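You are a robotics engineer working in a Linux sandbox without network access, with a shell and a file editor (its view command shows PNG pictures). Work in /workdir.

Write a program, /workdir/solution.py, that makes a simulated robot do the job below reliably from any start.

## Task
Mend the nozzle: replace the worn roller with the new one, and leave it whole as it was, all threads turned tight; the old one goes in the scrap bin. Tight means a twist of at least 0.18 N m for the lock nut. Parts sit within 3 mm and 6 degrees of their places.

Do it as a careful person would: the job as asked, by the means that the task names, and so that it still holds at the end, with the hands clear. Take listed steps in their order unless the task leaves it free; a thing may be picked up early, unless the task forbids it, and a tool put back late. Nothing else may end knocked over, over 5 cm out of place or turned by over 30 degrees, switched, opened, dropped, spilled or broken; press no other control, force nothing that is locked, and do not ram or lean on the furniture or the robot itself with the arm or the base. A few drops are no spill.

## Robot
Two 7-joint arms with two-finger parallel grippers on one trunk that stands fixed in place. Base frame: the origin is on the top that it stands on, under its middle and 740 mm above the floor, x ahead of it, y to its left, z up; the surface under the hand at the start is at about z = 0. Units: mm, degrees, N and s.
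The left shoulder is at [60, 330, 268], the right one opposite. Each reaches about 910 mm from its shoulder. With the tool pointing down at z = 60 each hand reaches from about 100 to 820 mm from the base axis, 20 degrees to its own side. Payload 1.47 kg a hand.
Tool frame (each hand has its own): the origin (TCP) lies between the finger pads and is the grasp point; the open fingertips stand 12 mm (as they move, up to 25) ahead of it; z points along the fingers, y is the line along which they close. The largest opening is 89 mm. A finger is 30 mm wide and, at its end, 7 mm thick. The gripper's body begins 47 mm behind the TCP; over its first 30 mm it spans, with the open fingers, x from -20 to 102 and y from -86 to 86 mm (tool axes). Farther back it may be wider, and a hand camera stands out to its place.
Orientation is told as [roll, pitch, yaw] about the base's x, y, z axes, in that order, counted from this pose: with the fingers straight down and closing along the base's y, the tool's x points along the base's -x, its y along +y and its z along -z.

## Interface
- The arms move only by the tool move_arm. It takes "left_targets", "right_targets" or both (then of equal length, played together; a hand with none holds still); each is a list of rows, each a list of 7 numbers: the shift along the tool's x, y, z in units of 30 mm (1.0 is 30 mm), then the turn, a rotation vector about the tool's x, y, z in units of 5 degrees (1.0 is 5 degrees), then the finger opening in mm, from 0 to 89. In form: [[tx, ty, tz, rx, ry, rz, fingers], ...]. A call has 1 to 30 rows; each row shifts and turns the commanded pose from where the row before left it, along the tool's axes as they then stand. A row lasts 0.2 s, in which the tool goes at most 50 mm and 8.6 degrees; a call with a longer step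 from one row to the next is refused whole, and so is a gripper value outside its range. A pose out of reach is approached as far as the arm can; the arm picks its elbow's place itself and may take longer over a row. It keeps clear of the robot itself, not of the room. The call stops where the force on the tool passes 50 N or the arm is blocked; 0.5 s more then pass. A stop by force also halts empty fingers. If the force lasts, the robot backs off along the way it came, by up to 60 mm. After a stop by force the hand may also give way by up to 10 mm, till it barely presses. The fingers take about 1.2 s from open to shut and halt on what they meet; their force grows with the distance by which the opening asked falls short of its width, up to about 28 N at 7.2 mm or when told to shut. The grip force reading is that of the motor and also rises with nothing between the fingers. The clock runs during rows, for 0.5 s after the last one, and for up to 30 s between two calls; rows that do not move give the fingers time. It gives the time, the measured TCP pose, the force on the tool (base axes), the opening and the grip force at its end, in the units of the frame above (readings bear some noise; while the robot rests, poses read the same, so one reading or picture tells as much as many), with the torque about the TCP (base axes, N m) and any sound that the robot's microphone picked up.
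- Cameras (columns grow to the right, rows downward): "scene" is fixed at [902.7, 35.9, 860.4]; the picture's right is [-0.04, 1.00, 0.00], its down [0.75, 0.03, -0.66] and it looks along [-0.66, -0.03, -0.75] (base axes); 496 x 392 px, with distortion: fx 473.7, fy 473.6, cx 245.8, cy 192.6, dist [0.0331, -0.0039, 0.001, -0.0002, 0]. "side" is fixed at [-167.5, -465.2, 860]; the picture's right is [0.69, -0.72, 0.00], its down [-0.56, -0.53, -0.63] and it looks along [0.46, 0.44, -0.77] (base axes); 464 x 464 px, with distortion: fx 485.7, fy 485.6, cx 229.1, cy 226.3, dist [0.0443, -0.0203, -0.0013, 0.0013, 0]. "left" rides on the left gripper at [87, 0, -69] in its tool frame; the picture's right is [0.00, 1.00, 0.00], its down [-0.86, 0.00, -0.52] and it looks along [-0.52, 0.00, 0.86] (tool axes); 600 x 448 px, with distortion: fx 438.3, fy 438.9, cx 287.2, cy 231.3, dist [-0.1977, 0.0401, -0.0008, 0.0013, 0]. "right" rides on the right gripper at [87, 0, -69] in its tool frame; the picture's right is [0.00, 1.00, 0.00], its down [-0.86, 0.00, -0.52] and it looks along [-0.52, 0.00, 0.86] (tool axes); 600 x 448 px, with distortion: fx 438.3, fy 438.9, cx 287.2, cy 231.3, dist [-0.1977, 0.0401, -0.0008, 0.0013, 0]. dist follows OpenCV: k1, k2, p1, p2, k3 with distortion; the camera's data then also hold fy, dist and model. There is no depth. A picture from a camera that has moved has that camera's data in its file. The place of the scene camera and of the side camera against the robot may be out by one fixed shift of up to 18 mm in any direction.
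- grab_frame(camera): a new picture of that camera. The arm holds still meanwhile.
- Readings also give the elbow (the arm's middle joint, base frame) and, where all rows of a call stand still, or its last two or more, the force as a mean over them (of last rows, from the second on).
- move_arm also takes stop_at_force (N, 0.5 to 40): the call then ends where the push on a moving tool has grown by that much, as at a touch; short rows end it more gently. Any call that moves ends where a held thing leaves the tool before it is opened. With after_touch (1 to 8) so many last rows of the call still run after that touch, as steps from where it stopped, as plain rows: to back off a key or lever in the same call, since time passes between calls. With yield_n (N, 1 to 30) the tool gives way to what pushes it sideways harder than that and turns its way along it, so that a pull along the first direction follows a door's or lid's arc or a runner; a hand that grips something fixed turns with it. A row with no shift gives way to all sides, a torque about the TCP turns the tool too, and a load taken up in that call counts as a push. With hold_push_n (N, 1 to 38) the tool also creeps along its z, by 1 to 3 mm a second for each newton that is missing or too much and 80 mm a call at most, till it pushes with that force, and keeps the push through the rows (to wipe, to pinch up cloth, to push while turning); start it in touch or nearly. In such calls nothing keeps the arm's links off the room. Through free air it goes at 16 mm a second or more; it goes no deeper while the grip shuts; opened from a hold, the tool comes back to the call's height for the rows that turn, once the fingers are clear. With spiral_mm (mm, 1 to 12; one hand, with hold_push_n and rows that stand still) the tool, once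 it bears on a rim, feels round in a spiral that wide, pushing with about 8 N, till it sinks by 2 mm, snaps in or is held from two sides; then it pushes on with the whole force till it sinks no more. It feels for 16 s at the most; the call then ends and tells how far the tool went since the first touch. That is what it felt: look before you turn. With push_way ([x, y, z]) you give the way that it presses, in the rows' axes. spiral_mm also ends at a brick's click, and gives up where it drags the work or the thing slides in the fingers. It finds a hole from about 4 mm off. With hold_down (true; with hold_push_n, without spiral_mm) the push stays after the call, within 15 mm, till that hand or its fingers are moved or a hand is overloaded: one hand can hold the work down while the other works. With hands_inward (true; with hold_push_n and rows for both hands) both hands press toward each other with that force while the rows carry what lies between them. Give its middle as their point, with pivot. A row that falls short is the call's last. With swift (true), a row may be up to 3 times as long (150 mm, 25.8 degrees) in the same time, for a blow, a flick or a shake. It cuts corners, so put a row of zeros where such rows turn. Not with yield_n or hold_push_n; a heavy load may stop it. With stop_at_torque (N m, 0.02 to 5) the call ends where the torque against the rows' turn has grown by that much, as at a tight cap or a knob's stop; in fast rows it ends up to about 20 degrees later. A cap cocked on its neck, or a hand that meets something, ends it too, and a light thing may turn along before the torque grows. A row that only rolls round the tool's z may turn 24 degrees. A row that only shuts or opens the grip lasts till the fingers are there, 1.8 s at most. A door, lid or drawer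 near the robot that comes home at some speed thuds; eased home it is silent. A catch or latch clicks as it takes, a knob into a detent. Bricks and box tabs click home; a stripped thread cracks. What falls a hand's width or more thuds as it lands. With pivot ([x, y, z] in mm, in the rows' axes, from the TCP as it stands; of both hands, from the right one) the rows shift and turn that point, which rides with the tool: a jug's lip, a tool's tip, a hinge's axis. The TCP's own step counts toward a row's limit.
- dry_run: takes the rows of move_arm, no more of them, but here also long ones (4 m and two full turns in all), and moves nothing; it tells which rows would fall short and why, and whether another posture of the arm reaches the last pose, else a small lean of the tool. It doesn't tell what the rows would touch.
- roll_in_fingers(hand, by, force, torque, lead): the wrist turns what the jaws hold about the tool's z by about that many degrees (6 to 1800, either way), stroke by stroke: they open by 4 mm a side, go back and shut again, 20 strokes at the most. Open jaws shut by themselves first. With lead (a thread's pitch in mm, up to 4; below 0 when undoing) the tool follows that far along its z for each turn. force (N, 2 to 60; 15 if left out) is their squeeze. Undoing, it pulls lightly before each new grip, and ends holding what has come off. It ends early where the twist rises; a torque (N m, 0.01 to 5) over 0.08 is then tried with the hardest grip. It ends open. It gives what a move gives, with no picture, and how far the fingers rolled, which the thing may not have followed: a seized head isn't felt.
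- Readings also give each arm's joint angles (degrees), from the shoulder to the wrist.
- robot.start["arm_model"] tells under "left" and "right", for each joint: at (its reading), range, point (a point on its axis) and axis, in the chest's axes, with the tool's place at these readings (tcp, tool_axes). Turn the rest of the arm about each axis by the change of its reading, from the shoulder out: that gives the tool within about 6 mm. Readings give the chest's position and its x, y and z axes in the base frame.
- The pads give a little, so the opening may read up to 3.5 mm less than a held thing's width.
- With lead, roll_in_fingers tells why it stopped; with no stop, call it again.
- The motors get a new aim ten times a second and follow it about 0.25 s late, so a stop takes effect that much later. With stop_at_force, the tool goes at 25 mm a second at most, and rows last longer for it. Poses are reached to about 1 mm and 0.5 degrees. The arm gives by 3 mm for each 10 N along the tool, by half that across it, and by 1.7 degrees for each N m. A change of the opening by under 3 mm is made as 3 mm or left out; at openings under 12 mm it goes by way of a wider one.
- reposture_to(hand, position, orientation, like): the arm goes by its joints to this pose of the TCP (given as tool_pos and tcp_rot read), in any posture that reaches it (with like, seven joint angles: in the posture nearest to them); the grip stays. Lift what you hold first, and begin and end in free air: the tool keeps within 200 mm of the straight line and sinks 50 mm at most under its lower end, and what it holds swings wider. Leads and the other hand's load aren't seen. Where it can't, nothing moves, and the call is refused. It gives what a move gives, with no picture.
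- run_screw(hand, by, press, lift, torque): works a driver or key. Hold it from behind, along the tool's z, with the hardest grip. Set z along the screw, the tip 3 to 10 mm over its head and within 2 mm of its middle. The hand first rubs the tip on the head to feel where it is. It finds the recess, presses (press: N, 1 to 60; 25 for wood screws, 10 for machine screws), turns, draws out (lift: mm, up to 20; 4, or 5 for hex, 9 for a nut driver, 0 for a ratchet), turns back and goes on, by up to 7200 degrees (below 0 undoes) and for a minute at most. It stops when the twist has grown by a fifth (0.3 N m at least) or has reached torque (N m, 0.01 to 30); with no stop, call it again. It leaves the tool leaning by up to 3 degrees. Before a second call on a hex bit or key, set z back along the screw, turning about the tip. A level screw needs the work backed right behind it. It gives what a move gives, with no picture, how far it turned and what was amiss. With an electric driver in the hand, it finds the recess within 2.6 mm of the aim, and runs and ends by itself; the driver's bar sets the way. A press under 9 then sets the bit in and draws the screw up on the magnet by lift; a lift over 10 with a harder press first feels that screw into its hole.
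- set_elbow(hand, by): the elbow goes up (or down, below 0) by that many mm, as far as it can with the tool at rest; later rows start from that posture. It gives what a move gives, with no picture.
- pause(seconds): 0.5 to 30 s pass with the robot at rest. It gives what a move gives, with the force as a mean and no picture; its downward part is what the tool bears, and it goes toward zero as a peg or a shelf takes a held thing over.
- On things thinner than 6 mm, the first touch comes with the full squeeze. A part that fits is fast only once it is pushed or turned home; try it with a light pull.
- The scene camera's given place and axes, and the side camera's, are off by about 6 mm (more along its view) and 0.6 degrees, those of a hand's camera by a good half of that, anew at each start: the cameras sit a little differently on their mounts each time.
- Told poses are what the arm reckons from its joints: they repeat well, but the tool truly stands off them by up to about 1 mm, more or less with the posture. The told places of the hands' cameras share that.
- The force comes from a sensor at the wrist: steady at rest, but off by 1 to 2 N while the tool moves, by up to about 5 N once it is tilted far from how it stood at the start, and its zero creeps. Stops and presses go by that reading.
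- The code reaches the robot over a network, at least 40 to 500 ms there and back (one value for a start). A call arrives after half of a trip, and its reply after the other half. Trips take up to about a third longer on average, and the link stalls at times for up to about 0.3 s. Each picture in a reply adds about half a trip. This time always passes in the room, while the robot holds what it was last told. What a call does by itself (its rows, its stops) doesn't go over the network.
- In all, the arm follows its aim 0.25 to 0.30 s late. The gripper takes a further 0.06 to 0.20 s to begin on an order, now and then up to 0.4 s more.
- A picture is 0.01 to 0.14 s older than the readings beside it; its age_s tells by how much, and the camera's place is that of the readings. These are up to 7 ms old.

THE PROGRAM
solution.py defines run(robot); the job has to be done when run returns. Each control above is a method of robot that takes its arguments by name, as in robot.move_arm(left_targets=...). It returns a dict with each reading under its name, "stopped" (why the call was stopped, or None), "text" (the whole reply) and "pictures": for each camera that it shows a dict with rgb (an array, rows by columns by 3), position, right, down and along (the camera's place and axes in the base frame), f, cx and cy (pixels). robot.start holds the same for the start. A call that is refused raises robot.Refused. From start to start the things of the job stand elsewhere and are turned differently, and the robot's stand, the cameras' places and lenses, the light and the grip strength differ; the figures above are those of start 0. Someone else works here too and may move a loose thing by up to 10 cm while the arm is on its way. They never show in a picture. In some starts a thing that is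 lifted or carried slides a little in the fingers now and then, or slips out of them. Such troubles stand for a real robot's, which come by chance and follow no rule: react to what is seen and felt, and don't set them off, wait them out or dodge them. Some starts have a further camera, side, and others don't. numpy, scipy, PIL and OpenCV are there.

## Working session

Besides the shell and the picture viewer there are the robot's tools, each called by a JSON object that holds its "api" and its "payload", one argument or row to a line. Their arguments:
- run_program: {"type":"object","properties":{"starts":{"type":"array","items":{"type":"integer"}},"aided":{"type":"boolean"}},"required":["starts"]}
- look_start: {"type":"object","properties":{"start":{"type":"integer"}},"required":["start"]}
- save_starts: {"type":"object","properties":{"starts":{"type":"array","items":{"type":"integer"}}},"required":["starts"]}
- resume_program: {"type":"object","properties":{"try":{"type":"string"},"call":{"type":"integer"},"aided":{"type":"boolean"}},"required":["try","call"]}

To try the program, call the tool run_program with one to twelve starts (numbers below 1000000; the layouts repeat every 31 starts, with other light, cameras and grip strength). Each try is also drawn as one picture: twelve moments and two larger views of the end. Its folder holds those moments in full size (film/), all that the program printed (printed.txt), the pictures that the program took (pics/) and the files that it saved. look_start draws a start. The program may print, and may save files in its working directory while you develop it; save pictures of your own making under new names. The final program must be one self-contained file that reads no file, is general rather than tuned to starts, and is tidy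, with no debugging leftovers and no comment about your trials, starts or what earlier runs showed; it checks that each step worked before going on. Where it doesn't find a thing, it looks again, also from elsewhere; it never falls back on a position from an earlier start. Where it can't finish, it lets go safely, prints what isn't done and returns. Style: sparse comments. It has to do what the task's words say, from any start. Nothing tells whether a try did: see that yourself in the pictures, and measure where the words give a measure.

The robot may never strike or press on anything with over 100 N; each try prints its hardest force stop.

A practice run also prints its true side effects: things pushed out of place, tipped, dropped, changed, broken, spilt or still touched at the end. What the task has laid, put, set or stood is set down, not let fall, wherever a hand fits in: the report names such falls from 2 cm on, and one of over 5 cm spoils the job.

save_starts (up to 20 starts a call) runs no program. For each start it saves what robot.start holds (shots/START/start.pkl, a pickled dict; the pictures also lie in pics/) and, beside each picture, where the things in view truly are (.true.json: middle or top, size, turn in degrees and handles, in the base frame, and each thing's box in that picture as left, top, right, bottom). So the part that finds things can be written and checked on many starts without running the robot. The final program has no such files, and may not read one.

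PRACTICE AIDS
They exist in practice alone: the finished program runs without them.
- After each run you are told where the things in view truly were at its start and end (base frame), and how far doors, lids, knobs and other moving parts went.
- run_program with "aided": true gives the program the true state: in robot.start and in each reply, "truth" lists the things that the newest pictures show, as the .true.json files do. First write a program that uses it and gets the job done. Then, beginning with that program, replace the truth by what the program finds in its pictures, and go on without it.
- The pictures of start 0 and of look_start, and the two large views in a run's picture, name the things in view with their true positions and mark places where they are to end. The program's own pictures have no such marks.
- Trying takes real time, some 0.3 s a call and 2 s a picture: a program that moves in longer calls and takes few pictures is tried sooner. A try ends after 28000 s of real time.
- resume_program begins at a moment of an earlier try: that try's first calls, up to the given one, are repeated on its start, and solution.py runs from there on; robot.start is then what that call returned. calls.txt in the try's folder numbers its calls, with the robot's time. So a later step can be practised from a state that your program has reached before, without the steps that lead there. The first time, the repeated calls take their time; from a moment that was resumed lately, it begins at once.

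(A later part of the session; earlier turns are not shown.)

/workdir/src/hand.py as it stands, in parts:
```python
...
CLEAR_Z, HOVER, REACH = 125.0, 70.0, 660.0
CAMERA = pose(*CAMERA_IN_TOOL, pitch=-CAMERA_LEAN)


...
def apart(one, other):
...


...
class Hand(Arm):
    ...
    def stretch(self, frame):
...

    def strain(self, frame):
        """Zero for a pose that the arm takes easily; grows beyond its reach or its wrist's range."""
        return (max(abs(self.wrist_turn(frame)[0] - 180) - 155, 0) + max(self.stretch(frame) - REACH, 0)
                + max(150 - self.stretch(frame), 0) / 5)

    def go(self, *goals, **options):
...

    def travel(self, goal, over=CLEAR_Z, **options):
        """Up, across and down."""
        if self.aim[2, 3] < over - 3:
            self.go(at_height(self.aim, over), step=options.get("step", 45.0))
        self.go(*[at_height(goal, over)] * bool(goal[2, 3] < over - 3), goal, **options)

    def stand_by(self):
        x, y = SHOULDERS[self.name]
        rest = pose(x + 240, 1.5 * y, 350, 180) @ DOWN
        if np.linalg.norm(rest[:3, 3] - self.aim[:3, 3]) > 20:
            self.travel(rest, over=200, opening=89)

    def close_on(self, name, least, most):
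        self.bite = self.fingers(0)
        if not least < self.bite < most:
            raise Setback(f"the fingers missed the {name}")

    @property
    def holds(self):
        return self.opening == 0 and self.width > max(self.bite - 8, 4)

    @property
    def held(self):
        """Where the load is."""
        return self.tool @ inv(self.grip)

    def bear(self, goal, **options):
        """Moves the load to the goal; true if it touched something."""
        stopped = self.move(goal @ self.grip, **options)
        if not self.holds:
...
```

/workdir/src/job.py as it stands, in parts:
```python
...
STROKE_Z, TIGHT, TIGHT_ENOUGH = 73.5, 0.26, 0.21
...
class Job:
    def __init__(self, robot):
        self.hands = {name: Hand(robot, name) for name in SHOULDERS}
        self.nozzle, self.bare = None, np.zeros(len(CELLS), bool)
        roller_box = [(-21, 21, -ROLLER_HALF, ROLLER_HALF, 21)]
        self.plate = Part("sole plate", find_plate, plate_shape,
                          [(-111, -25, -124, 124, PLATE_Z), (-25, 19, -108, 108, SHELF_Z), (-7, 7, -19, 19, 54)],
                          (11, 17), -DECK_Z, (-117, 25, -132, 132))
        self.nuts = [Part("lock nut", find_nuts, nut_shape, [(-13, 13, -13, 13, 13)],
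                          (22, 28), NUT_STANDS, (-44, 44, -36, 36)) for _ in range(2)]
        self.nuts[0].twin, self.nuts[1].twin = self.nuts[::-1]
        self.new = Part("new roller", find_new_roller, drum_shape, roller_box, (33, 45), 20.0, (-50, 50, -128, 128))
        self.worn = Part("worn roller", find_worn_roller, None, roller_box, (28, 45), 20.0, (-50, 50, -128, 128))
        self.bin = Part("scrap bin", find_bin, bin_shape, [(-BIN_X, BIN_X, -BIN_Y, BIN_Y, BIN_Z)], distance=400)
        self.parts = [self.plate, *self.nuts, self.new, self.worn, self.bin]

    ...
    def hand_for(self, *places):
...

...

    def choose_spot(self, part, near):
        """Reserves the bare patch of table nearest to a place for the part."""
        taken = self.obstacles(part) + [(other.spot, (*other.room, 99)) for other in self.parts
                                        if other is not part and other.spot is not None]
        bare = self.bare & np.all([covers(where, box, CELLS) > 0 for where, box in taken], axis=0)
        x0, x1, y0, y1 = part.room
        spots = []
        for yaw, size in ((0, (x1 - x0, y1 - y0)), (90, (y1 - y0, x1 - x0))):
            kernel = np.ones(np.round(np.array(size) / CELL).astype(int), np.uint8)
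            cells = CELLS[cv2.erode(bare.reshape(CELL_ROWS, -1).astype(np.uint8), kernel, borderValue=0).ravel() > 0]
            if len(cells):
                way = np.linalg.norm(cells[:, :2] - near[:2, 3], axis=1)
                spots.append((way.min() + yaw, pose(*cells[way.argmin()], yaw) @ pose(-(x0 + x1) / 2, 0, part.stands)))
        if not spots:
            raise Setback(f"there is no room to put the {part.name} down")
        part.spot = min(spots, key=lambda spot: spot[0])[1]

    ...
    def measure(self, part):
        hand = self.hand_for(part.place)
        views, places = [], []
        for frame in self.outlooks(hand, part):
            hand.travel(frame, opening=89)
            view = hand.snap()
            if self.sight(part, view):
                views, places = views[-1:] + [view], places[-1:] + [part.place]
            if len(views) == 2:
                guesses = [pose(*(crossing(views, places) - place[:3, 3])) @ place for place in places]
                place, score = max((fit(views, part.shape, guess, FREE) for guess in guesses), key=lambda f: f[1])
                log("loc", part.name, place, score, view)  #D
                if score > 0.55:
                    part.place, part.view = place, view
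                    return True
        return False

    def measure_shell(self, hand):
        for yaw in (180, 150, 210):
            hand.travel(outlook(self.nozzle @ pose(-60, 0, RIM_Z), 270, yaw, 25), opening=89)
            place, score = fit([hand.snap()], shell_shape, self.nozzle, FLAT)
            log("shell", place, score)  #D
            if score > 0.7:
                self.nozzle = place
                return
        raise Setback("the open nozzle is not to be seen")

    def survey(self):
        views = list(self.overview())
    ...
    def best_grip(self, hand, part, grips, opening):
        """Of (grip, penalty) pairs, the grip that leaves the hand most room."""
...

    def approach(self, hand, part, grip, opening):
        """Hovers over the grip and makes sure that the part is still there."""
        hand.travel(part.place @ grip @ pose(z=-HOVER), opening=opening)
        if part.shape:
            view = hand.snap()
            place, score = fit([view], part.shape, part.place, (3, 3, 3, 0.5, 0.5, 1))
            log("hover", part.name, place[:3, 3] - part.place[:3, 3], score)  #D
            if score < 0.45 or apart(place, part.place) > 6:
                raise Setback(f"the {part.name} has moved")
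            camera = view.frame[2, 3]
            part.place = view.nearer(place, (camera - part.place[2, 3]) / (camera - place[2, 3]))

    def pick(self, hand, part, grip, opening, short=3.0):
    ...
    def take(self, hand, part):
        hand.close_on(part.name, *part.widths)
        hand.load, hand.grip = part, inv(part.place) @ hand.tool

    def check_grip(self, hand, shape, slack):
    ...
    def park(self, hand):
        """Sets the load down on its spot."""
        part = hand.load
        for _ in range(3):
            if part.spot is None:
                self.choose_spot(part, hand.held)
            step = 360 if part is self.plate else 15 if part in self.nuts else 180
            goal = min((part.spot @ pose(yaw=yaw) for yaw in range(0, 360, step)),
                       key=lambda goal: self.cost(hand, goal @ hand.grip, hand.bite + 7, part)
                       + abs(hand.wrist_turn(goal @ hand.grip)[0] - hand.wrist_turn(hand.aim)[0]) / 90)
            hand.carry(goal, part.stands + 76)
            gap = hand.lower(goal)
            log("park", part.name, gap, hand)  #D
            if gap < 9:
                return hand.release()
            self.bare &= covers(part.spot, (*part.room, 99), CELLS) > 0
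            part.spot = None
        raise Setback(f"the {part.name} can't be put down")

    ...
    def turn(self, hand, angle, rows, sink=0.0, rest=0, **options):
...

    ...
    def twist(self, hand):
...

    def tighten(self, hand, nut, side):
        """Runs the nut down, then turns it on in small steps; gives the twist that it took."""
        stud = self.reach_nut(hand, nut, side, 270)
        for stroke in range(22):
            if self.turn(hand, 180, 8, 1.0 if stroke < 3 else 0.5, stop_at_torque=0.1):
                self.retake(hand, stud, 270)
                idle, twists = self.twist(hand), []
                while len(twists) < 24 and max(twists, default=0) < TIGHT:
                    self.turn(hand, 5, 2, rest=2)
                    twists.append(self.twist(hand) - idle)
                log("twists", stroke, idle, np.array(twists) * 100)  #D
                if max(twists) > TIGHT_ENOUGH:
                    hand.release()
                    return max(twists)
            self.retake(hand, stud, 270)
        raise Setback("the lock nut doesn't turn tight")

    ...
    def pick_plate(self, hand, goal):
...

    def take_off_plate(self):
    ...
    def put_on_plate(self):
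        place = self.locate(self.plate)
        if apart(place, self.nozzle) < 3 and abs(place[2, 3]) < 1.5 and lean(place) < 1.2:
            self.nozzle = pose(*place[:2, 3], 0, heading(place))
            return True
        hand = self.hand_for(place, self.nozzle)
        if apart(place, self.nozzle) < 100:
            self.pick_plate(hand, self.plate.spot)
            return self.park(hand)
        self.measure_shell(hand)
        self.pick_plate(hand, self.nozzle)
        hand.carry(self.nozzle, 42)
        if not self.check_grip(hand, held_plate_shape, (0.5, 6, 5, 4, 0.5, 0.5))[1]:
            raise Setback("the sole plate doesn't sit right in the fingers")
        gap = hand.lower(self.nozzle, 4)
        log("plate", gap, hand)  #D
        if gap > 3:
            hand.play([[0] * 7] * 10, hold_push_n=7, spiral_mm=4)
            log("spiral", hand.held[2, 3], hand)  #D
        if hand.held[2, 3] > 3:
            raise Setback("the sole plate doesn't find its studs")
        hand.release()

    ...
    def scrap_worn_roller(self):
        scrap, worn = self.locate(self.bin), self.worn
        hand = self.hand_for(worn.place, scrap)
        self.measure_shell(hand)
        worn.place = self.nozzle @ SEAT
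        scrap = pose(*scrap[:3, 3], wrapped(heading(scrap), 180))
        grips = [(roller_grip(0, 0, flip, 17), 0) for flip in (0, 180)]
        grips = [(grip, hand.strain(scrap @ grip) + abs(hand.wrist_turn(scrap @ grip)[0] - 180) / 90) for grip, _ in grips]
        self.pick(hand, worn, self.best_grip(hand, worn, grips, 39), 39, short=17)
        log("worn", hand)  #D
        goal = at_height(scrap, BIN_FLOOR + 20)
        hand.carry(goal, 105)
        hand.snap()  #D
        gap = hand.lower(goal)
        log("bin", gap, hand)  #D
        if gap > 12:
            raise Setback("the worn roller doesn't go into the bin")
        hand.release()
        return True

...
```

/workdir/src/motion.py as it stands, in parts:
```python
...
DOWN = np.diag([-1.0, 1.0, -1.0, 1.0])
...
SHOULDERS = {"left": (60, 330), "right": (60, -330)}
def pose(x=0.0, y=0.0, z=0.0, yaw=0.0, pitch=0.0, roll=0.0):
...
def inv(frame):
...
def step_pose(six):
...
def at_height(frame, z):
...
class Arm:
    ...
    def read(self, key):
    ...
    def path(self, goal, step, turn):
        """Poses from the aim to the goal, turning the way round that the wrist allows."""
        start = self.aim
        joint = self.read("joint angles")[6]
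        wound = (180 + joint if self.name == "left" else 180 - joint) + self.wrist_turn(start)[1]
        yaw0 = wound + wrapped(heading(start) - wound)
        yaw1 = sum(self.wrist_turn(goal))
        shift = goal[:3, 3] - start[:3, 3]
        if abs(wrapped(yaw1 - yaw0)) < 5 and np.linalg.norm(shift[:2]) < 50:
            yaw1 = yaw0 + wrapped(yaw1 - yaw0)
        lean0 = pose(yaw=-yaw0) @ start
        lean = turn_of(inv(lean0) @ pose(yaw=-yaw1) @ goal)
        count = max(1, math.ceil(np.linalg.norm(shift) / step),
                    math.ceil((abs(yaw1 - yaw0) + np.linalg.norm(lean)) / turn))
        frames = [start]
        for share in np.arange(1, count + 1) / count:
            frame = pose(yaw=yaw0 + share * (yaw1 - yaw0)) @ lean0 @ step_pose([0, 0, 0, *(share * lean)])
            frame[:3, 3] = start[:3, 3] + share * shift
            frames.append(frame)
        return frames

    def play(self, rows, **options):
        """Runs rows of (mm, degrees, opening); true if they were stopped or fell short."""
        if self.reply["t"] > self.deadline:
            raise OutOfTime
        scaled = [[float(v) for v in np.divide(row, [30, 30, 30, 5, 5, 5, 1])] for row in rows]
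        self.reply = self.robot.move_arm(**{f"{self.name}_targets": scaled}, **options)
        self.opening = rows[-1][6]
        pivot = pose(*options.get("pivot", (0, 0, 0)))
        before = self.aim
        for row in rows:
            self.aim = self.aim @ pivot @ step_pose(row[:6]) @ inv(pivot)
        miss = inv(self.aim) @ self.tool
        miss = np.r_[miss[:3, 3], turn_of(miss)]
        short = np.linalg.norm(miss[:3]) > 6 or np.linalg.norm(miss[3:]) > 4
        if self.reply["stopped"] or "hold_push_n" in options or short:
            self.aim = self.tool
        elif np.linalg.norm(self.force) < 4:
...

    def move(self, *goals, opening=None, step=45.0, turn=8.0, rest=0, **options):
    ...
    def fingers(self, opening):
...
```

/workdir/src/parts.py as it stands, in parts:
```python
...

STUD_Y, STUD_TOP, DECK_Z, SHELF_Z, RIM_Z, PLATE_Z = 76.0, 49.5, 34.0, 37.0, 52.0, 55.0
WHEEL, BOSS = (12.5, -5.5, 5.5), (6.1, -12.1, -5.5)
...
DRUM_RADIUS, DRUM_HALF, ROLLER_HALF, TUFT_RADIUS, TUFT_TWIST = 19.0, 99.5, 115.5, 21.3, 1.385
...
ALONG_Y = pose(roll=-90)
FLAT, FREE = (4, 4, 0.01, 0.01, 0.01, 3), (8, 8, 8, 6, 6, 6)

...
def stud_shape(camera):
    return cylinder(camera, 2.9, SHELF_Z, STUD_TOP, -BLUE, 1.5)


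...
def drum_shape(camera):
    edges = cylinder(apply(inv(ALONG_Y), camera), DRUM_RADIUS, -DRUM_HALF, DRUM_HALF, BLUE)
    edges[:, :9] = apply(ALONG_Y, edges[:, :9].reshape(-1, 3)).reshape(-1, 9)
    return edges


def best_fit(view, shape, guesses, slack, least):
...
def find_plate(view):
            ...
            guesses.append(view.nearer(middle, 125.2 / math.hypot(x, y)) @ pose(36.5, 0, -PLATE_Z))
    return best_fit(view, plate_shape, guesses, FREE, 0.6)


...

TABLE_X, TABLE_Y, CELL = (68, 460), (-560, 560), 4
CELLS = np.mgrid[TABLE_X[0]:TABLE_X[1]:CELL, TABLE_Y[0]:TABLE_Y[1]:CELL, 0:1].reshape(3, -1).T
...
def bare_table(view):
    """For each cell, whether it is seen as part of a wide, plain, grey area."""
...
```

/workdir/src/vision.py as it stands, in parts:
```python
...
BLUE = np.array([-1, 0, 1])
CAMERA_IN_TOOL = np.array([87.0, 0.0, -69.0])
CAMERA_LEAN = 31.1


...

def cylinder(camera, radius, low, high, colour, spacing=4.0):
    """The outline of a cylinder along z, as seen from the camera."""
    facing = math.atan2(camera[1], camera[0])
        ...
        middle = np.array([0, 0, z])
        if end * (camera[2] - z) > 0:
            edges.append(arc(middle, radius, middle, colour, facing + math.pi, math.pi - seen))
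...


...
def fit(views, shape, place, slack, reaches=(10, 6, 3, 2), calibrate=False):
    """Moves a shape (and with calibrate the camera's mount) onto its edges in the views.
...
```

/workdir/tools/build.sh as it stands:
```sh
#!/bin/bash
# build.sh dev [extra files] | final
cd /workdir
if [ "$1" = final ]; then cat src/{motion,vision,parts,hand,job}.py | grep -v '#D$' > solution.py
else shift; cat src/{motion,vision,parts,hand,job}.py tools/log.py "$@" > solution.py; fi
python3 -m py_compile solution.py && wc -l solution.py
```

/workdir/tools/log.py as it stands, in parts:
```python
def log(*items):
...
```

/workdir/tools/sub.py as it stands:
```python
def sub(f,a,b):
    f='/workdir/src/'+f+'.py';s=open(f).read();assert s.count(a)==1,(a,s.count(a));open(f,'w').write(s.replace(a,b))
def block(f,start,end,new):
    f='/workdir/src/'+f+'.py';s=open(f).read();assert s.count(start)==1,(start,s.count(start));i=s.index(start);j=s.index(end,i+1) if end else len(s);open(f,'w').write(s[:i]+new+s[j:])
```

View /workdir/view/a.png

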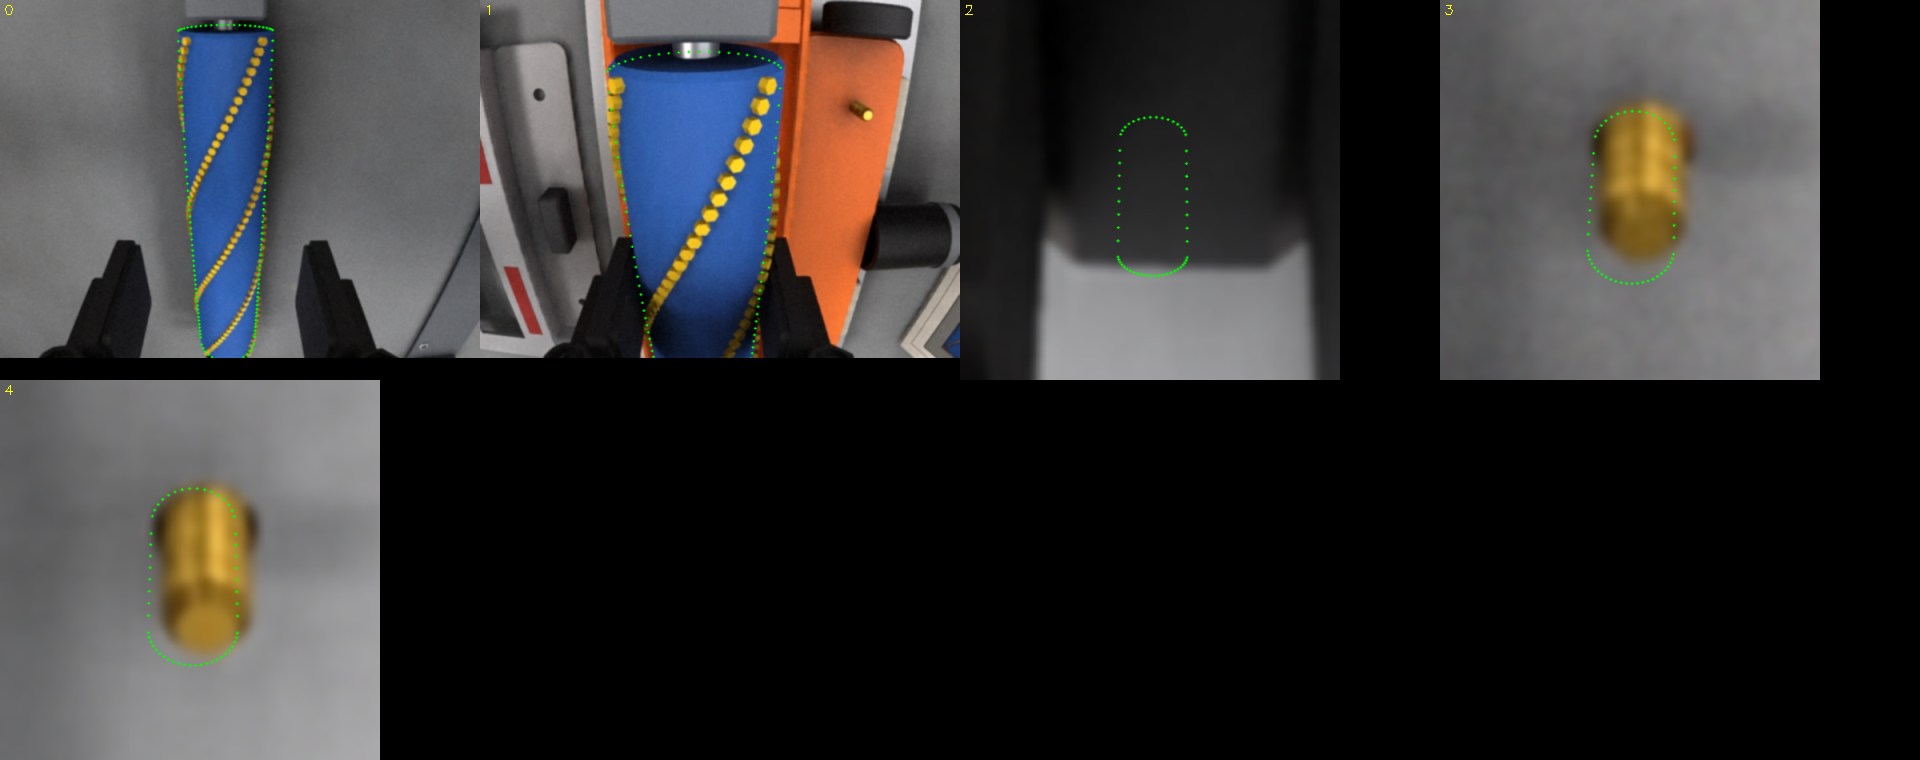

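```bash
cd /workdir; python3 - <<'E'
exec(open('tools/sub.py').read())
sub('vision','def cylinder(camera, radius, low, high, colour, spacing=4.0):\n    """The outline of a cylinder along z, as seen from the camera."""',
 'def cylinder(camera, radius, low, high, colour, spacing=4.0, faces=True):\n    """The outline of a cylinder along z as seen from the camera, with or without its end faces."""')
sub('vision','if end * (camera[2] - z) > 0:','if faces and end * (camera[2] - z) > 0:')
sub('vision','''    @property
    def tool(self):
        """The tool pose that goes with this picture."""
        return self.told @ inv(pose(*CAMERA_IN_TOOL, pitch=-CAMERA_LEAN) @ pose(yaw=90))
''','''    @property
    def tool(self):
        """The tool pose that goes with this picture."""
        return self.told @ inv(CAMERA)
''')
sub('vision','''CAMERA_IN_TOOL = np.array([87.0, 0.0, -69.0])
CAMERA_LEAN = 31.1
''','''CAMERA = pose(87, 0, -69, pitch=-31.1) @ pose(yaw=90)
''')
sub('hand','CAMERA = pose(*CAMERA_IN_TOOL, pitch=-CAMERA_LEAN)\n','')
sub('parts','-DRUM_HALF, DRUM_HALF, BLUE)','-DRUM_HALF, DRUM_HALF, BLUE, faces=False)')
sub('parts','2.9, SHELF_Z, STUD_TOP,','2.9, SHELF_Z - 0.5, STUD_TOP,')
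sub('parts','76.0, 49.5, 34.0','76.0, 47.5, 34.0')
sub('parts','FLAT, FREE = (4, 4, 0.01, 0.01, 0.01, 3), (8, 8, 8, 6, 6, 6)','FLAT, LEVEL, FREE = (4, 4, 0.01, 0.01, 0.01, 3), (8, 8, 8, 6, 0.01, 6), (8, 8, 8, 6, 6, 6)')
sub('parts','''    return best_fit(view, plate_shape, guesses, FREE, 0.6)
''','''    plates = best_fit(view, plate_shape, guesses, FREE, 0.6)
    flat = [plate @ pose(-50, 0, PLATE_Z) @ pose(pitch=math.degrees(plate[2, 0])) @ pose(50, 0, -PLATE_Z)
            for plate in plates if abs(plate[2, 0]) < 0.1]
    return best_fit(view, plate_shape, flat, LEVEL, 0.6) or plates
''')
sub('parts','(68, 460)','(60, 460)')

# paths keep off the arm's own base
block('motion','        count = max(1, math.ceil(np.linalg.norm(shift) / step),','    def play(','''        base = np.array(SHOULDERS[self.name])
        closest = min(np.linalg.norm(start[:2, 3] - base), np.linalg.norm(goal[:2, 3] - base), 240)
        line = start[:3, 3] + np.outer(np.linspace(0, 1, 41), shift)
        out = line[:, :2] - base
        line[:, :2] = base + out * np.maximum(closest / np.linalg.norm(out, axis=1, keepdims=True), 1)
        way = np.r_[0, np.cumsum(np.linalg.norm(np.diff(line, axis=0), axis=1) + 1e-9)]
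        count = max(math.ceil(way[-1] / step), math.ceil((abs(yaw1 - yaw0) + np.linalg.norm(lean)) / turn))
        frames = [start]
        for share in np.arange(1, count + 1) / count:
            frame = pose(yaw=yaw0 + share * (yaw1 - yaw0)) @ lean0 @ step_pose([0, 0, 0, *(share * lean)])
            frame[:3, 3] = [np.interp(share * way[-1], way, axis) for axis in line.T]
            frames.append(frame)
        return frames

''')
sub('motion','"""Poses from the aim to the goal, turning the way round that the wrist allows."""','"""Poses from the aim to the goal, wide of the arm\'s base and turning the way that the wrist allows."""')
sub('hand','max(150 - self.stretch(frame), 0) / 5)','max(200 - self.stretch(frame), 0) / 5)')
block('hand','    def travel(','    def close_on(','''    def travel(self, goal, over=CLEAR_Z, **options):
        """Up, across and down."""
        if self.aim[2, 3] < over - 3:
            self.go(at_height(self.aim, over))
        self.raise_elbow()
        self.go(*[at_height(goal, over)] * bool(goal[2, 3] < over - 3), goal, **options)

    def raise_elbow(self):
        elbow = np.array(self.read("elbow"))[:2] - SHOULDERS[self.name]
        x, y = self.aim[:2, 3] - SHOULDERS[self.name]
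        if abs(x * elbow[1] - y * elbow[0]) > 140 * math.hypot(x, y):
            log("elbow", self, np.array(self.read("elbow")), np.array(self.read("joint angles")))  #D
            self.reply = self.robot.set_elbow(hand=self.name, by=200)
            self.aim = self.tool

    def stand_by(self):
        x, y = SHOULDERS[self.name]
        rest = pose(x + 240, 1.5 * y, 350, 180) @ DOWN
        if np.linalg.norm(rest[:3, 3] - self.aim[:3, 3]) > 20:
            self.travel(rest, opening=89)

''')
sub('job','def choose_spot(self, part, near):','def choose_spot(self, part, near, hand=None):')
sub('job','''        x0, x1, y0, y1 = part.room
''','''        if hand:
            bare &= np.linalg.norm(CELLS[:, :2] - SHOULDERS[hand.name], axis=1) < REACH
        x0, x1, y0, y1 = part.room
''')
sub('job','''            if part.spot is None:
                self.choose_spot(part, hand.held)
''','''            if part.spot is None or hand.stretch(part.spot) > REACH:
                self.choose_spot(part, hand.held, hand)
''')
sub('job','''        self.nozzle = place

    # ---- handling''','''        self.nozzle = place
        for view in views:
            self.bare |= bare_table(view)

    # ---- handling''')
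sub('job','''                place, score = max((fit(views, part.shape, guess, FREE) for guess in guesses), key=lambda f: f[1])
''','''                slack = FREE if part in self.nuts else LEVEL
                place, score = max((fit(views, part.shape, guess, slack) for guess in guesses), key=lambda f: f[1])
''')
sub('job','(3, 3, 3, 0.5, 0.5, 1))','(3, 3, 3, 0.01, 0.01, 1))')
sub('job','''        hand.load, hand.grip = part, inv(part.place) @ hand.tool
''','''        centred = pose(y=(inv(hand.tool) @ part.place)[1, 3])
        hand.load, hand.grip = part, inv(part.place) @ hand.tool @ centred
''')
sub('job','(-117, 25, -132, 132))','(-115, 23, -130, 130))')
sub('job','''                while len(twists) < 24 and max(twists, default=0) < TIGHT:
                    self.turn(hand, 5, 2, rest=2)
                    twists.append(self.twist(hand) - idle)
''','''                for count in range(24):
                    self.turn(hand, 5, 2, rest=2)
                    twists.append(self.twist(hand) - idle)
                    if max(twists) > TIGHT or (count > 4 and max(twists) < 0.06):
                        break
''')
sub('job','''        hand = self.hand_for(place, self.nozzle)
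        if apart(place, self.nozzle) < 100:
            self.pick_plate(hand, self.plate.spot)
            return self.park(hand)
''','''        if apart(place, self.nozzle) < 100:
            return self.take_off_plate() and False
        hand = self.hand_for(place, self.nozzle)
''')
sub('job','''        self.pick(hand, worn, self.best_grip(hand, worn, grips, 39), 39, short=17)
''','''        grip = self.best_grip(hand, worn, grips, 42)
        self.approach(hand, worn, grip, 41.5)
        hand.move(worn.place @ grip, step=3, stop_at_force=5)
        log("worn0", hand)  #D
        if hand.tool[2, 3] > 65:
            hand.fingers(38.4)
            hand.move(worn.place @ grip, step=2, stop_at_force=5)
        self.take(hand, worn)
''')
E
tools/build.sh dev
```

```text
1198 solution.py
```

{"api": "run_program", "payload": {
  "starts": [1,2,3,5,7,8,9,13,17,23,26,28]
}}

```text
start 1: the program ran to its end; ended at 765 s after 436 calls; force stops 0; side effects: tn scrap was pushed out of place; picture: runs/023_start1/film.png
truly, at the start (base frame, mm): new roller middle [264.0, -239.0, 23.0], turned 167.0 degrees; sole plate middle [306.0, 20.0, 45.0], turned -90.0 degrees; lock nut middle [352.0, 96.0, 46.0], turned -90.0 degrees; lock nut middle [352.0, -56.0, 46.0], turned -90.0 degrees; worn roller middle [284.0, 20.0, 36.0], turned -90.0 degrees; scrap bin top [265.0, 345.0, 8.0], turned -90.0 degrees; leaflet middle [594.0, -78.0, 133.0], turned -78.0 degrees; turbo nozzle middle [339.0, 20.0, 31.0], turned -90.0 degrees; scrap bin middle [265.0, 345.0, 35.0], turned -90.0 degrees
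truly, at the end (base frame, mm): new roller middle [264.0, -239.0, 23.0], turned 167.0 degrees; sole plate middle [155.0, 19.0, 11.0], turned -90.0 degrees; lock nut middle [389.0, 203.0, 9.0], turned -45.0 degrees; lock nut middle [309.0, -152.0, 9.0], turned 91.0 degrees; worn roller middle [394.0, 370.0, 21.0], turned -90.0 degrees; scrap bin middle [262.0, 601.0, 35.0], turned -86.0 degrees
Setback: the sole plate slipped out of the fingers.
Setback: the worn roller doesn't go into the bin.
Setback: the scrap bin is not to be seen.
Setback: the scrap bin is not to be seen.
Setback: the scrap bin is not to be seen.
Setback: the scrap bin is not to be seen.
Setback: the scrap bin is not to be seen.
Setback: the scrap bin is not to be seen.
Not done: scrapping the worn roller, putting in the new roller, putting back the sole plate, tightening the right lock nut, tightening the left lock nut.

start 2: the program crashed; ended at 284 s after 130 calls; force stops 0; side effects: tn scrap was pushed out of place; tn shell was pushed out of place; picture: runs/023_start2/film.png
truly, at the start (base frame, mm): new roller middle [171.0, -498.0, 23.0], turned -141.0 degrees; sole plate middle [306.0, -130.0, 45.0], turned -90.0 degrees; lock nut middle [352.0, -54.0, 46.0], turned -90.0 degrees; lock nut middle [352.0, -206.0, 46.0], turned -90.0 degrees; worn roller middle [284.0, -130.0, 36.0], turned -90.0 degrees; scrap bin top [265.0, 195.0, 8.0], turned -90.0 degrees; leaflet middle [613.0, -134.0, 133.0], turned -98.0 degrees; turbo nozzle middle [339.0, -130.0, 31.0], turned -90.0 degrees; scrap bin middle [265.0, 195.0, 35.0], turned -90.0 degrees
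truly, at the end (base frame, mm): new roller middle [171.0, -498.0, 23.0], turned -141.0 degrees; sole plate middle [434.0, 137.0, 37.0], turned -34.0 degrees; lock nut middle [397.0, 218.0, 38.0], turned -44.0 degrees; lock nut middle [352.0, -315.0, 9.0], turned 76.0 degrees; worn roller middle [421.0, 119.0, 28.0], turned -34.0 degrees; scrap bin top [213.0, 278.0, 8.0], turned -88.0 degrees; turbo nozzle middle [452.0, 164.0, 23.0], turned -34.0 degrees; scrap bin middle [213.0, 278.0, 35.0], turned -88.0 degrees
Setback: the lock nut is caught.
Traceback (most recent call last):
  File "solution.py", line 1165, in run
    while steps and job.achieve(*steps[0][1:]):
                    ~~~~~~~~~~~^^^^^^^^^^^^^^^
  File "solution.py", line 1143, in achieve
    if step(*arguments):
       ~~~~^^^^^^^^^^^^
  File "solution.py", line 948, in take_off_nut
    hand = self.hand_for(place, nut.spot)
  File "solution.py", line 667, in hand_for
    return self.use(min(self.hands.values(), key=lambda hand: max(map(hand.stretch, places))))
                    ~~~^^^^^^^^^^^^^^^^^^^^^^^^^^^^^^^^^^^^^^^^^^^^^^^^^^^^^^^^^^^^^^^^^^^^^^
  File "solution.py", line 667, in <lambda>
    return self.use(min(self.hands.values(), key=lambda hand: max(map(hand.stretch, places))))
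                                                              ~~~^^^^^^^^^^^^^^^^^^^^^^^^^^^
  File "solution.py", line 535, in stretch
    return apart(frame, pose(*SHOULDERS[self.name]))
  File "solution.py", line 501, in apart
    return math.hypot(*(one[:2, 3] - other[:2, 3]))
                        ~~~^^^^^^^
TypeError: 'NoneType' object is not subscriptable

start 3: the program ran to its end; ended at 327 s after 163 calls; force stops 0; side effects: none; picture: runs/023_start3/film.png
truly, at the start (base frame, mm): new roller middle [146.0, -141.0, 20.0], turned -101.0 degrees; sole plate middle [306.0, -130.0, 45.0], turned -90.0 degrees; lock nut middle [352.0, -54.0, 46.0], turned -90.0 degrees; lock nut middle [352.0, -206.0, 46.0], turned -90.0 degrees; worn roller middle [284.0, -130.0, 36.0], turned -90.0 degrees; scrap bin top [265.0, 195.0, 8.0], turned -90.0 degrees; leaflet middle [592.0, -260.0, 133.0], turned -79.0 degrees; turbo nozzle middle [338.0, -130.0, 31.0], turned -90.0 degrees; scrap bin middle [265.0, 195.0, 35.0], turned -90.0 degrees
truly, at the end (base frame, mm): new roller middle [146.0, -141.0, 20.0], turned -101.0 degrees; sole plate middle [306.0, -130.0, 45.0], turned -89.0 degrees; lock nut middle [351.0, -54.0, 46.0], turned -89.0 degrees; lock nut middle [425.0, -319.0, 9.0], turned -44.0 degrees; worn roller middle [284.0, -130.0, 36.0], turned -89.0 degrees; scrap bin top [265.0, 195.0, 8.0], turned -90.0 degrees; scrap bin middle [265.0, 195.0, 35.0], turned -90.0 degrees
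Setback: the lock nut is not to be seen.
Setback: the lock nut is not to be seen.
Setback: the lock nut is not to be seen.
Setback: the lock nut is not to be seen.
Setback: the lock nut is not to be seen.
Setback: the lock nut is not to be seen.
Not done: taking off the right lock nut, taking off the left lock nut, taking off the sole plate, scrapping the worn roller, putting in the new roller, putting back the sole plate, tightening the right lock nut, tightening the left lock nut.

start 5: the program ran to its end; ended at 942 s after 479 calls; force stops 0; side effects: none; picture: runs/023_start5/film.png
truly, at the start (base frame, mm): new roller middle [154.0, -172.0, 23.0], turned -36.0 degrees; sole plate middle [306.0, 70.0, 45.0], turned -90.0 degrees; lock nut middle [352.0, 146.0, 46.0], turned -90.0 degrees; lock nut middle [352.0, -6.0, 46.0], turned -90.0 degrees; worn roller middle [284.0, 70.0, 36.0], turned -90.0 degrees; scrap bin top [265.0, 395.0, 8.0], turned -90.0 degrees; scrap bin middle [265.0, 395.0, 35.0], turned -90.0 degrees; leaflet middle [567.0, 79.0, 133.0], turned -93.0 degrees; turbo nozzle middle [339.0, 70.0, 31.0], turned -90.0 degrees
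truly, at the end (base frame, mm): new roller middle [284.0, 71.0, 36.0], turned -90.0 degrees; sole plate middle [305.0, 70.0, 45.0], turned -90.0 degrees; lock nut middle [352.0, 146.0, 46.0], turned -111.0 degrees; lock nut middle [351.0, -6.0, 46.0], turned -111.0 degrees; worn roller middle [266.0, 469.0, 68.0], turned -89.0 degrees; scrap bin top [265.0, 397.0, 8.0], turned -90.0 degrees; scrap bin middle [265.0, 397.0, 35.0], turned -90.0 degrees
Setback: there is no room to put the sole plate down.
Setback: the worn roller slipped out of the fingers.
The nozzle is mended.

start 7: the program ran to its end; ended at 991 s after 488 calls; force stops 0; side effects: none; picture: runs/023_start7/film.png
truly, at the start (base frame, mm): new roller middle [252.0, -168.0, 24.0], turned 38.0 degrees; sole plate middle [306.0, 70.0, 45.0], turned -90.0 degrees; lock nut middle [352.0, 146.0, 46.0], turned -90.0 degrees; lock nut middle [352.0, -6.0, 46.0], turned -90.0 degrees; worn roller middle [284.0, 70.0, 36.0], turned -90.0 degrees; scrap bin top [265.0, 395.0, 8.0], turned -90.0 degrees; leaflet middle [578.0, 130.0, 133.0], turned -96.0 degrees; scrap bin middle [265.0, 395.0, 35.0], turned -90.0 degrees; turbo nozzle middle [339.0, 70.0, 31.0], turned -90.0 degrees
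truly, at the end (base frame, mm): new roller middle [283.0, 71.0, 36.0], turned 90.0 degrees; sole plate middle [304.0, 71.0, 45.0], turned -90.0 degrees; lock nut middle [351.0, 147.0, 46.0], turned 62.0 degrees; lock nut middle [351.0, -5.0, 46.0], turned -117.0 degrees; worn roller middle [266.0, 396.0, 28.0], turned -90.0 degrees; scrap bin top [265.0, 395.0, 8.0], turned -90.0 degrees; scrap bin middle [265.0, 395.0, 35.0], turned -90.0 degrees
Setback: the right hand was held up (out of reach).
The nozzle is mended.

start 8: the program crashed; ended at 256 s after 137 calls; force stops 0; side effects: tn scrap was pushed out of place; tn shell was pushed out of place; picture: runs/023_start8/film.png
truly, at the start (base frame, mm): new roller middle [226.0, -470.0, 24.0], turned 162.0 degrees; sole plate middle [306.0, -130.0, 45.0], turned -90.0 degrees; lock nut middle [352.0, -54.0, 46.0], turned -90.0 degrees; lock nut middle [352.0, -206.0, 46.0], turned -90.0 degrees; worn roller middle [284.0, -130.0, 36.0], turned -90.0 degrees; leaflet middle [603.0, -71.0, 133.0], turned -97.0 degrees; turbo nozzle middle [339.0, -130.0, 31.0], turned -90.0 degrees; scrap bin middle [265.0, 195.0, 35.0], turned -90.0 degrees
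truly, at the end (base frame, mm): new roller middle [226.0, -470.0, 24.0], turned 162.0 degrees; sole plate middle [432.0, 368.0, 37.0], turned -34.0 degrees; lock nut middle [394.0, 449.0, 38.0], turned -30.0 degrees; lock nut middle [352.0, -316.0, 9.0], turned -104.0 degrees; worn roller middle [419.0, 351.0, 28.0], turned -34.0 degrees; scrap bin top [166.0, 470.0, 8.0], turned -40.0 degrees; turbo nozzle middle [450.0, 395.0, 23.0], turned -34.0 degrees; scrap bin middle [166.0, 470.0, 35.0], turned -40.0 degrees
Setback: the lock nut can't be put down.
Traceback (most recent call last):
  File "solution.py", line 1165, in run
    while steps and job.achieve(*steps[0][1:]):
                    ~~~~~~~~~~~^^^^^^^^^^^^^^^
  File "solution.py", line 1143, in achieve
    if step(*arguments):
       ~~~~^^^^^^^^^^^^
  File "solution.py", line 948, in take_off_nut
    hand = self.hand_for(place, nut.spot)
  File "solution.py", line 667, in hand_for
    return self.use(min(self.hands.values(), key=lambda hand: max(map(hand.stretch, places))))
                    ~~~^^^^^^^^^^^^^^^^^^^^^^^^^^^^^^^^^^^^^^^^^^^^^^^^^^^^^^^^^^^^^^^^^^^^^^
  File "solution.py", line 667, in <lambda>
    return self.use(min(self.hands.values(), key=lambda hand: max(map(hand.stretch, places))))
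                                                              ~~~^^^^^^^^^^^^^^^^^^^^^^^^^^^
  File "solution.py", line 535, in stretch
    return apart(frame, pose(*SHOULDERS[self.name]))
  File "solution.py", line 501, in apart
    return math.hypot(*(one[:2, 3] - other[:2, 3]))
                        ~~~^^^^^^^
TypeError: 'NoneType' object is not subscriptable

start 9: the program ran to its end; ended at 574 s after 270 calls; force stops 0; side effects: none; picture: runs/023_start9/film.png
truly, at the start (base frame, mm): new roller middle [297.0, -286.0, 21.0], turned 102.0 degrees; sole plate middle [306.0, 70.0, 45.0], turned -90.0 degrees; lock nut middle [352.0, 146.0, 46.0], turned -90.0 degrees; lock nut middle [352.0, -6.0, 46.0], turned -90.0 degrees; worn roller middle [284.0, 70.0, 36.0], turned -90.0 degrees; scrap bin top [265.0, 395.0, 8.0], turned -90.0 degrees; leaflet middle [581.0, 3.0, 133.0], turned -89.0 degrees; scrap bin middle [265.0, 395.0, 35.0], turned -90.0 degrees; turbo nozzle middle [339.0, 70.0, 31.0], turned -90.0 degrees
truly, at the end (base frame, mm): new roller middle [297.0, -286.0, 21.0], turned 102.0 degrees; sole plate middle [155.0, 68.0, 11.0], turned -90.0 degrees; lock nut middle [380.0, 256.0, 9.0], turned -46.0 degrees; lock nut middle [308.0, -100.0, 9.0], turned 89.0 degrees; worn roller middle [266.0, 395.0, 28.0], turned -90.0 degrees; scrap bin top [265.0, 395.0, 8.0], turned -90.0 degrees; scrap bin middle [265.0, 395.0, 35.0], turned -90.0 degrees
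Setback: the right hand was held up (out of reach).
Setback: the right hand was held up (out of reach).
Setback: the right hand was held up (out of reach).
Setback: the right hand was held up (out of reach).
Setback: the right hand was held up (out of reach).
Setback: the right hand was held up (out of reach).
Setback: the right hand was held up (out of reach).
Not done: putting in the new roller, putting back the sole plate, tightening the right lock nut, tightening the left lock nut.

start 13: the program ran to its end; ended at 690 s after 312 calls; force stops 0; side effects: none; picture: runs/023_start13/film.png
truly, at the start (base frame, mm): new roller middle [350.0, -388.0, 21.0], turned -72.0 degrees; sole plate middle [306.0, -30.0, 45.0], turned -90.0 degrees; lock nut middle [352.0, 46.0, 46.0], turned -90.0 degrees; lock nut middle [352.0, -106.0, 46.0], turned -90.0 degrees; worn roller middle [284.0, -30.0, 36.0], turned -90.0 degrees; scrap bin top [265.0, 295.0, 8.0], turned -90.0 degrees; leaflet middle [594.0, 54.0, 133.0], turned -79.0 degrees; turbo nozzle middle [338.0, -30.0, 31.0], turned -90.0 degrees; scrap bin middle [265.0, 295.0, 35.0], turned -90.0 degrees
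truly, at the end (base frame, mm): new roller middle [349.0, -389.0, 21.0], turned -73.0 degrees; sole plate middle [156.0, -31.0, 11.0], turned -90.0 degrees; lock nut middle [389.0, 160.0, 9.0], turned 30.0 degrees; lock nut middle [310.0, -204.0, 9.0], turned -106.0 degrees; worn roller middle [266.0, 294.0, 28.0], turned -90.0 degrees; scrap bin top [265.0, 295.0, 8.0], turned -90.0 degrees; scrap bin middle [265.0, 295.0, 35.0], turned -90.0 degrees
Setback: the sole plate slipped out of the fingers.
Setback: there is no room to put the new roller down.
Setback: there is no room to put the new roller down.
Setback: there is no room to put the new roller down.
Setback: there is no room to put the new roller down.
Setback: there is no room to put the new roller down.
Setback: there is no room to put the new roller down.
Setback: there is no room to put the new roller down.
Not done: putting in the new roller, putting back the sole plate, tightening the right lock nut, tightening the left lock nut.

start 17: the program ran to its end; ended at 750 s after 441 calls; force stops 0; side effects: tn scrap was pushed out of place; picture: runs/023_start17/film.png
truly, at the start (base frame, mm): new roller middle [437.0, -265.0, 20.0], turned 97.0 degrees; sole plate middle [306.0, 20.0, 45.0], turned -90.0 degrees; lock nut middle [352.0, 96.0, 46.0], turned -90.0 degrees; lock nut middle [352.0, -56.0, 46.0], turned -90.0 degrees; worn roller middle [284.0, 20.0, 36.0], turned -90.0 degrees; scrap bin top [265.0, 345.0, 8.0], turned -90.0 degrees; turbo nozzle middle [339.0, 20.0, 31.0], turned -90.0 degrees; scrap bin middle [265.0, 345.0, 35.0], turned -90.0 degrees; leaflet middle [605.0, 22.0, 133.0], turned -86.0 degrees
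truly, at the end (base frame, mm): new roller middle [437.0, -265.0, 20.0], turned 97.0 degrees; sole plate middle [319.0, -356.0, 11.0], turned -90.0 degrees; lock nut middle [384.0, 208.0, 9.0], turned -45.0 degrees; lock nut middle [309.0, -152.0, 9.0], turned -105.0 degrees; worn roller middle [395.0, 376.0, 20.0], turned -90.0 degrees; scrap bin top [252.0, 595.0, 8.0], turned -90.0 degrees; scrap bin middle [252.0, 595.0, 35.0], turned -90.0 degrees
Setback: the worn roller doesn't go into the bin.
Setback: the scrap bin is not to be seen.
Setback: the scrap bin is not to be seen.
Setback: the scrap bin is not to be seen.
Setback: the scrap bin is not to be seen.
Setback: the scrap bin is not to be seen.
Setback: the scrap bin is not to be seen.
Not done: scrapping the worn roller, putting in the new roller, putting back the sole plate, tightening the right lock nut, tightening the left lock nut.

start 23: the program ran to its end; ended at 982 s after 494 calls; force stops 0; side effects: none; picture: runs/023_start23/film.png
truly, at the start (base frame, mm): new roller middle [284.0, -301.0, 23.0], turned 142.0 degrees; sole plate middle [306.0, 20.0, 45.0], turned -90.0 degrees; lock nut middle [352.0, 96.0, 46.0], turned -90.0 degrees; lock nut middle [352.0, -56.0, 46.0], turned -90.0 degrees; worn roller middle [284.0, 20.0, 36.0], turned -90.0 degrees; scrap bin top [265.0, 345.0, 8.0], turned -90.0 degrees; leaflet middle [606.0, 123.0, 133.0], turned -100.0 degrees; scrap bin middle [265.0, 345.0, 35.0], turned -90.0 degrees; turbo nozzle middle [339.0, 20.0, 31.0], turned -90.0 degrees
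truly, at the end (base frame, mm): new roller middle [283.0, 21.0, 36.0], turned -90.0 degrees; sole plate middle [305.0, 21.0, 45.0], turned -91.0 degrees; lock nut middle [352.0, 96.0, 46.0], turned 60.0 degrees; lock nut middle [351.0, -56.0, 46.0], turned 55.0 degrees; worn roller middle [266.0, 345.0, 28.0], turned -90.0 degrees; scrap bin top [265.0, 345.0, 8.0], turned -90.0 degrees; scrap bin middle [265.0, 345.0, 35.0], turned -90.0 degrees
Setback: the sole plate slipped out of the fingers.
The nozzle is mended.

start 26: the program ran to its end; ended at 1129 s after 530 calls; force stops 0; side effects: none; picture: runs/023_start26/film.png
truly, at the start (base frame, mm): new roller middle [278.0, -144.0, 20.0], turned 177.0 degrees; sole plate middle [306.0, 20.0, 45.0], turned -90.0 degrees; lock nut middle [352.0, 96.0, 46.0], turned -90.0 degrees; lock nut middle [352.0, -56.0, 46.0], turned -90.0 degrees; worn roller middle [284.0, 20.0, 36.0], turned -90.0 degrees; scrap bin top [265.0, 345.0, 8.0], turned -90.0 degrees; leaflet middle [579.0, 69.0, 133.0], turned -89.0 degrees; scrap bin middle [265.0, 345.0, 35.0], turned -90.0 degrees; turbo nozzle middle [339.0, 20.0, 31.0], turned -90.0 degrees
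truly, at the end (base frame, mm): new roller middle [284.0, 21.0, 36.0], turned -91.0 degrees; sole plate middle [305.0, 21.0, 45.0], turned -91.0 degrees; lock nut middle [353.0, 96.0, 46.0], turned 49.0 degrees; lock nut middle [351.0, -56.0, 46.0], turned -126.0 degrees; worn roller middle [267.0, 344.0, 28.0], turned -90.0 degrees; scrap bin top [265.0, 345.0, 8.0], turned -90.0 degrees; scrap bin middle [265.0, 345.0, 35.0], turned -90.0 degrees
Setback: the fingers missed the lock nut.
The nozzle is mended.

start 28: the program ran to its end; ended at 1058 s after 464 calls; force stops 0; side effects: none; picture: runs/023_start28/film.png
truly, at the start (base frame, mm): new roller middle [276.0, -304.0, 23.0], turned 34.0 degrees; sole plate middle [306.0, -30.0, 45.0], turned -90.0 degrees; lock nut middle [352.0, 46.0, 46.0], turned -90.0 degrees; lock nut middle [352.0, -106.0, 46.0], turned -90.0 degrees; worn roller middle [284.0, -30.0, 36.0], turned -90.0 degrees; scrap bin top [265.0, 295.0, 8.0], turned -90.0 degrees; leaflet middle [558.0, -100.0, 133.0], turned -91.0 degrees; turbo nozzle middle [338.0, -30.0, 31.0], turned -90.0 degrees; scrap bin middle [265.0, 295.0, 35.0], turned -90.0 degrees
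truly, at the end (base frame, mm): new roller middle [283.0, -31.0, 36.0], turned -90.0 degrees; sole plate middle [305.0, -30.0, 45.0], turned -91.0 degrees; lock nut middle [352.0, 45.0, 46.0], turned 80.0 degrees; lock nut middle [351.0, -107.0, 46.0], turned 96.0 degrees; worn roller middle [267.0, 295.0, 28.0], turned -90.0 degrees; scrap bin top [265.0, 295.0, 8.0], turned -90.0 degrees; scrap bin middle [265.0, 295.0, 35.0], turned -90.0 degrees
The nozzle is mended.
```

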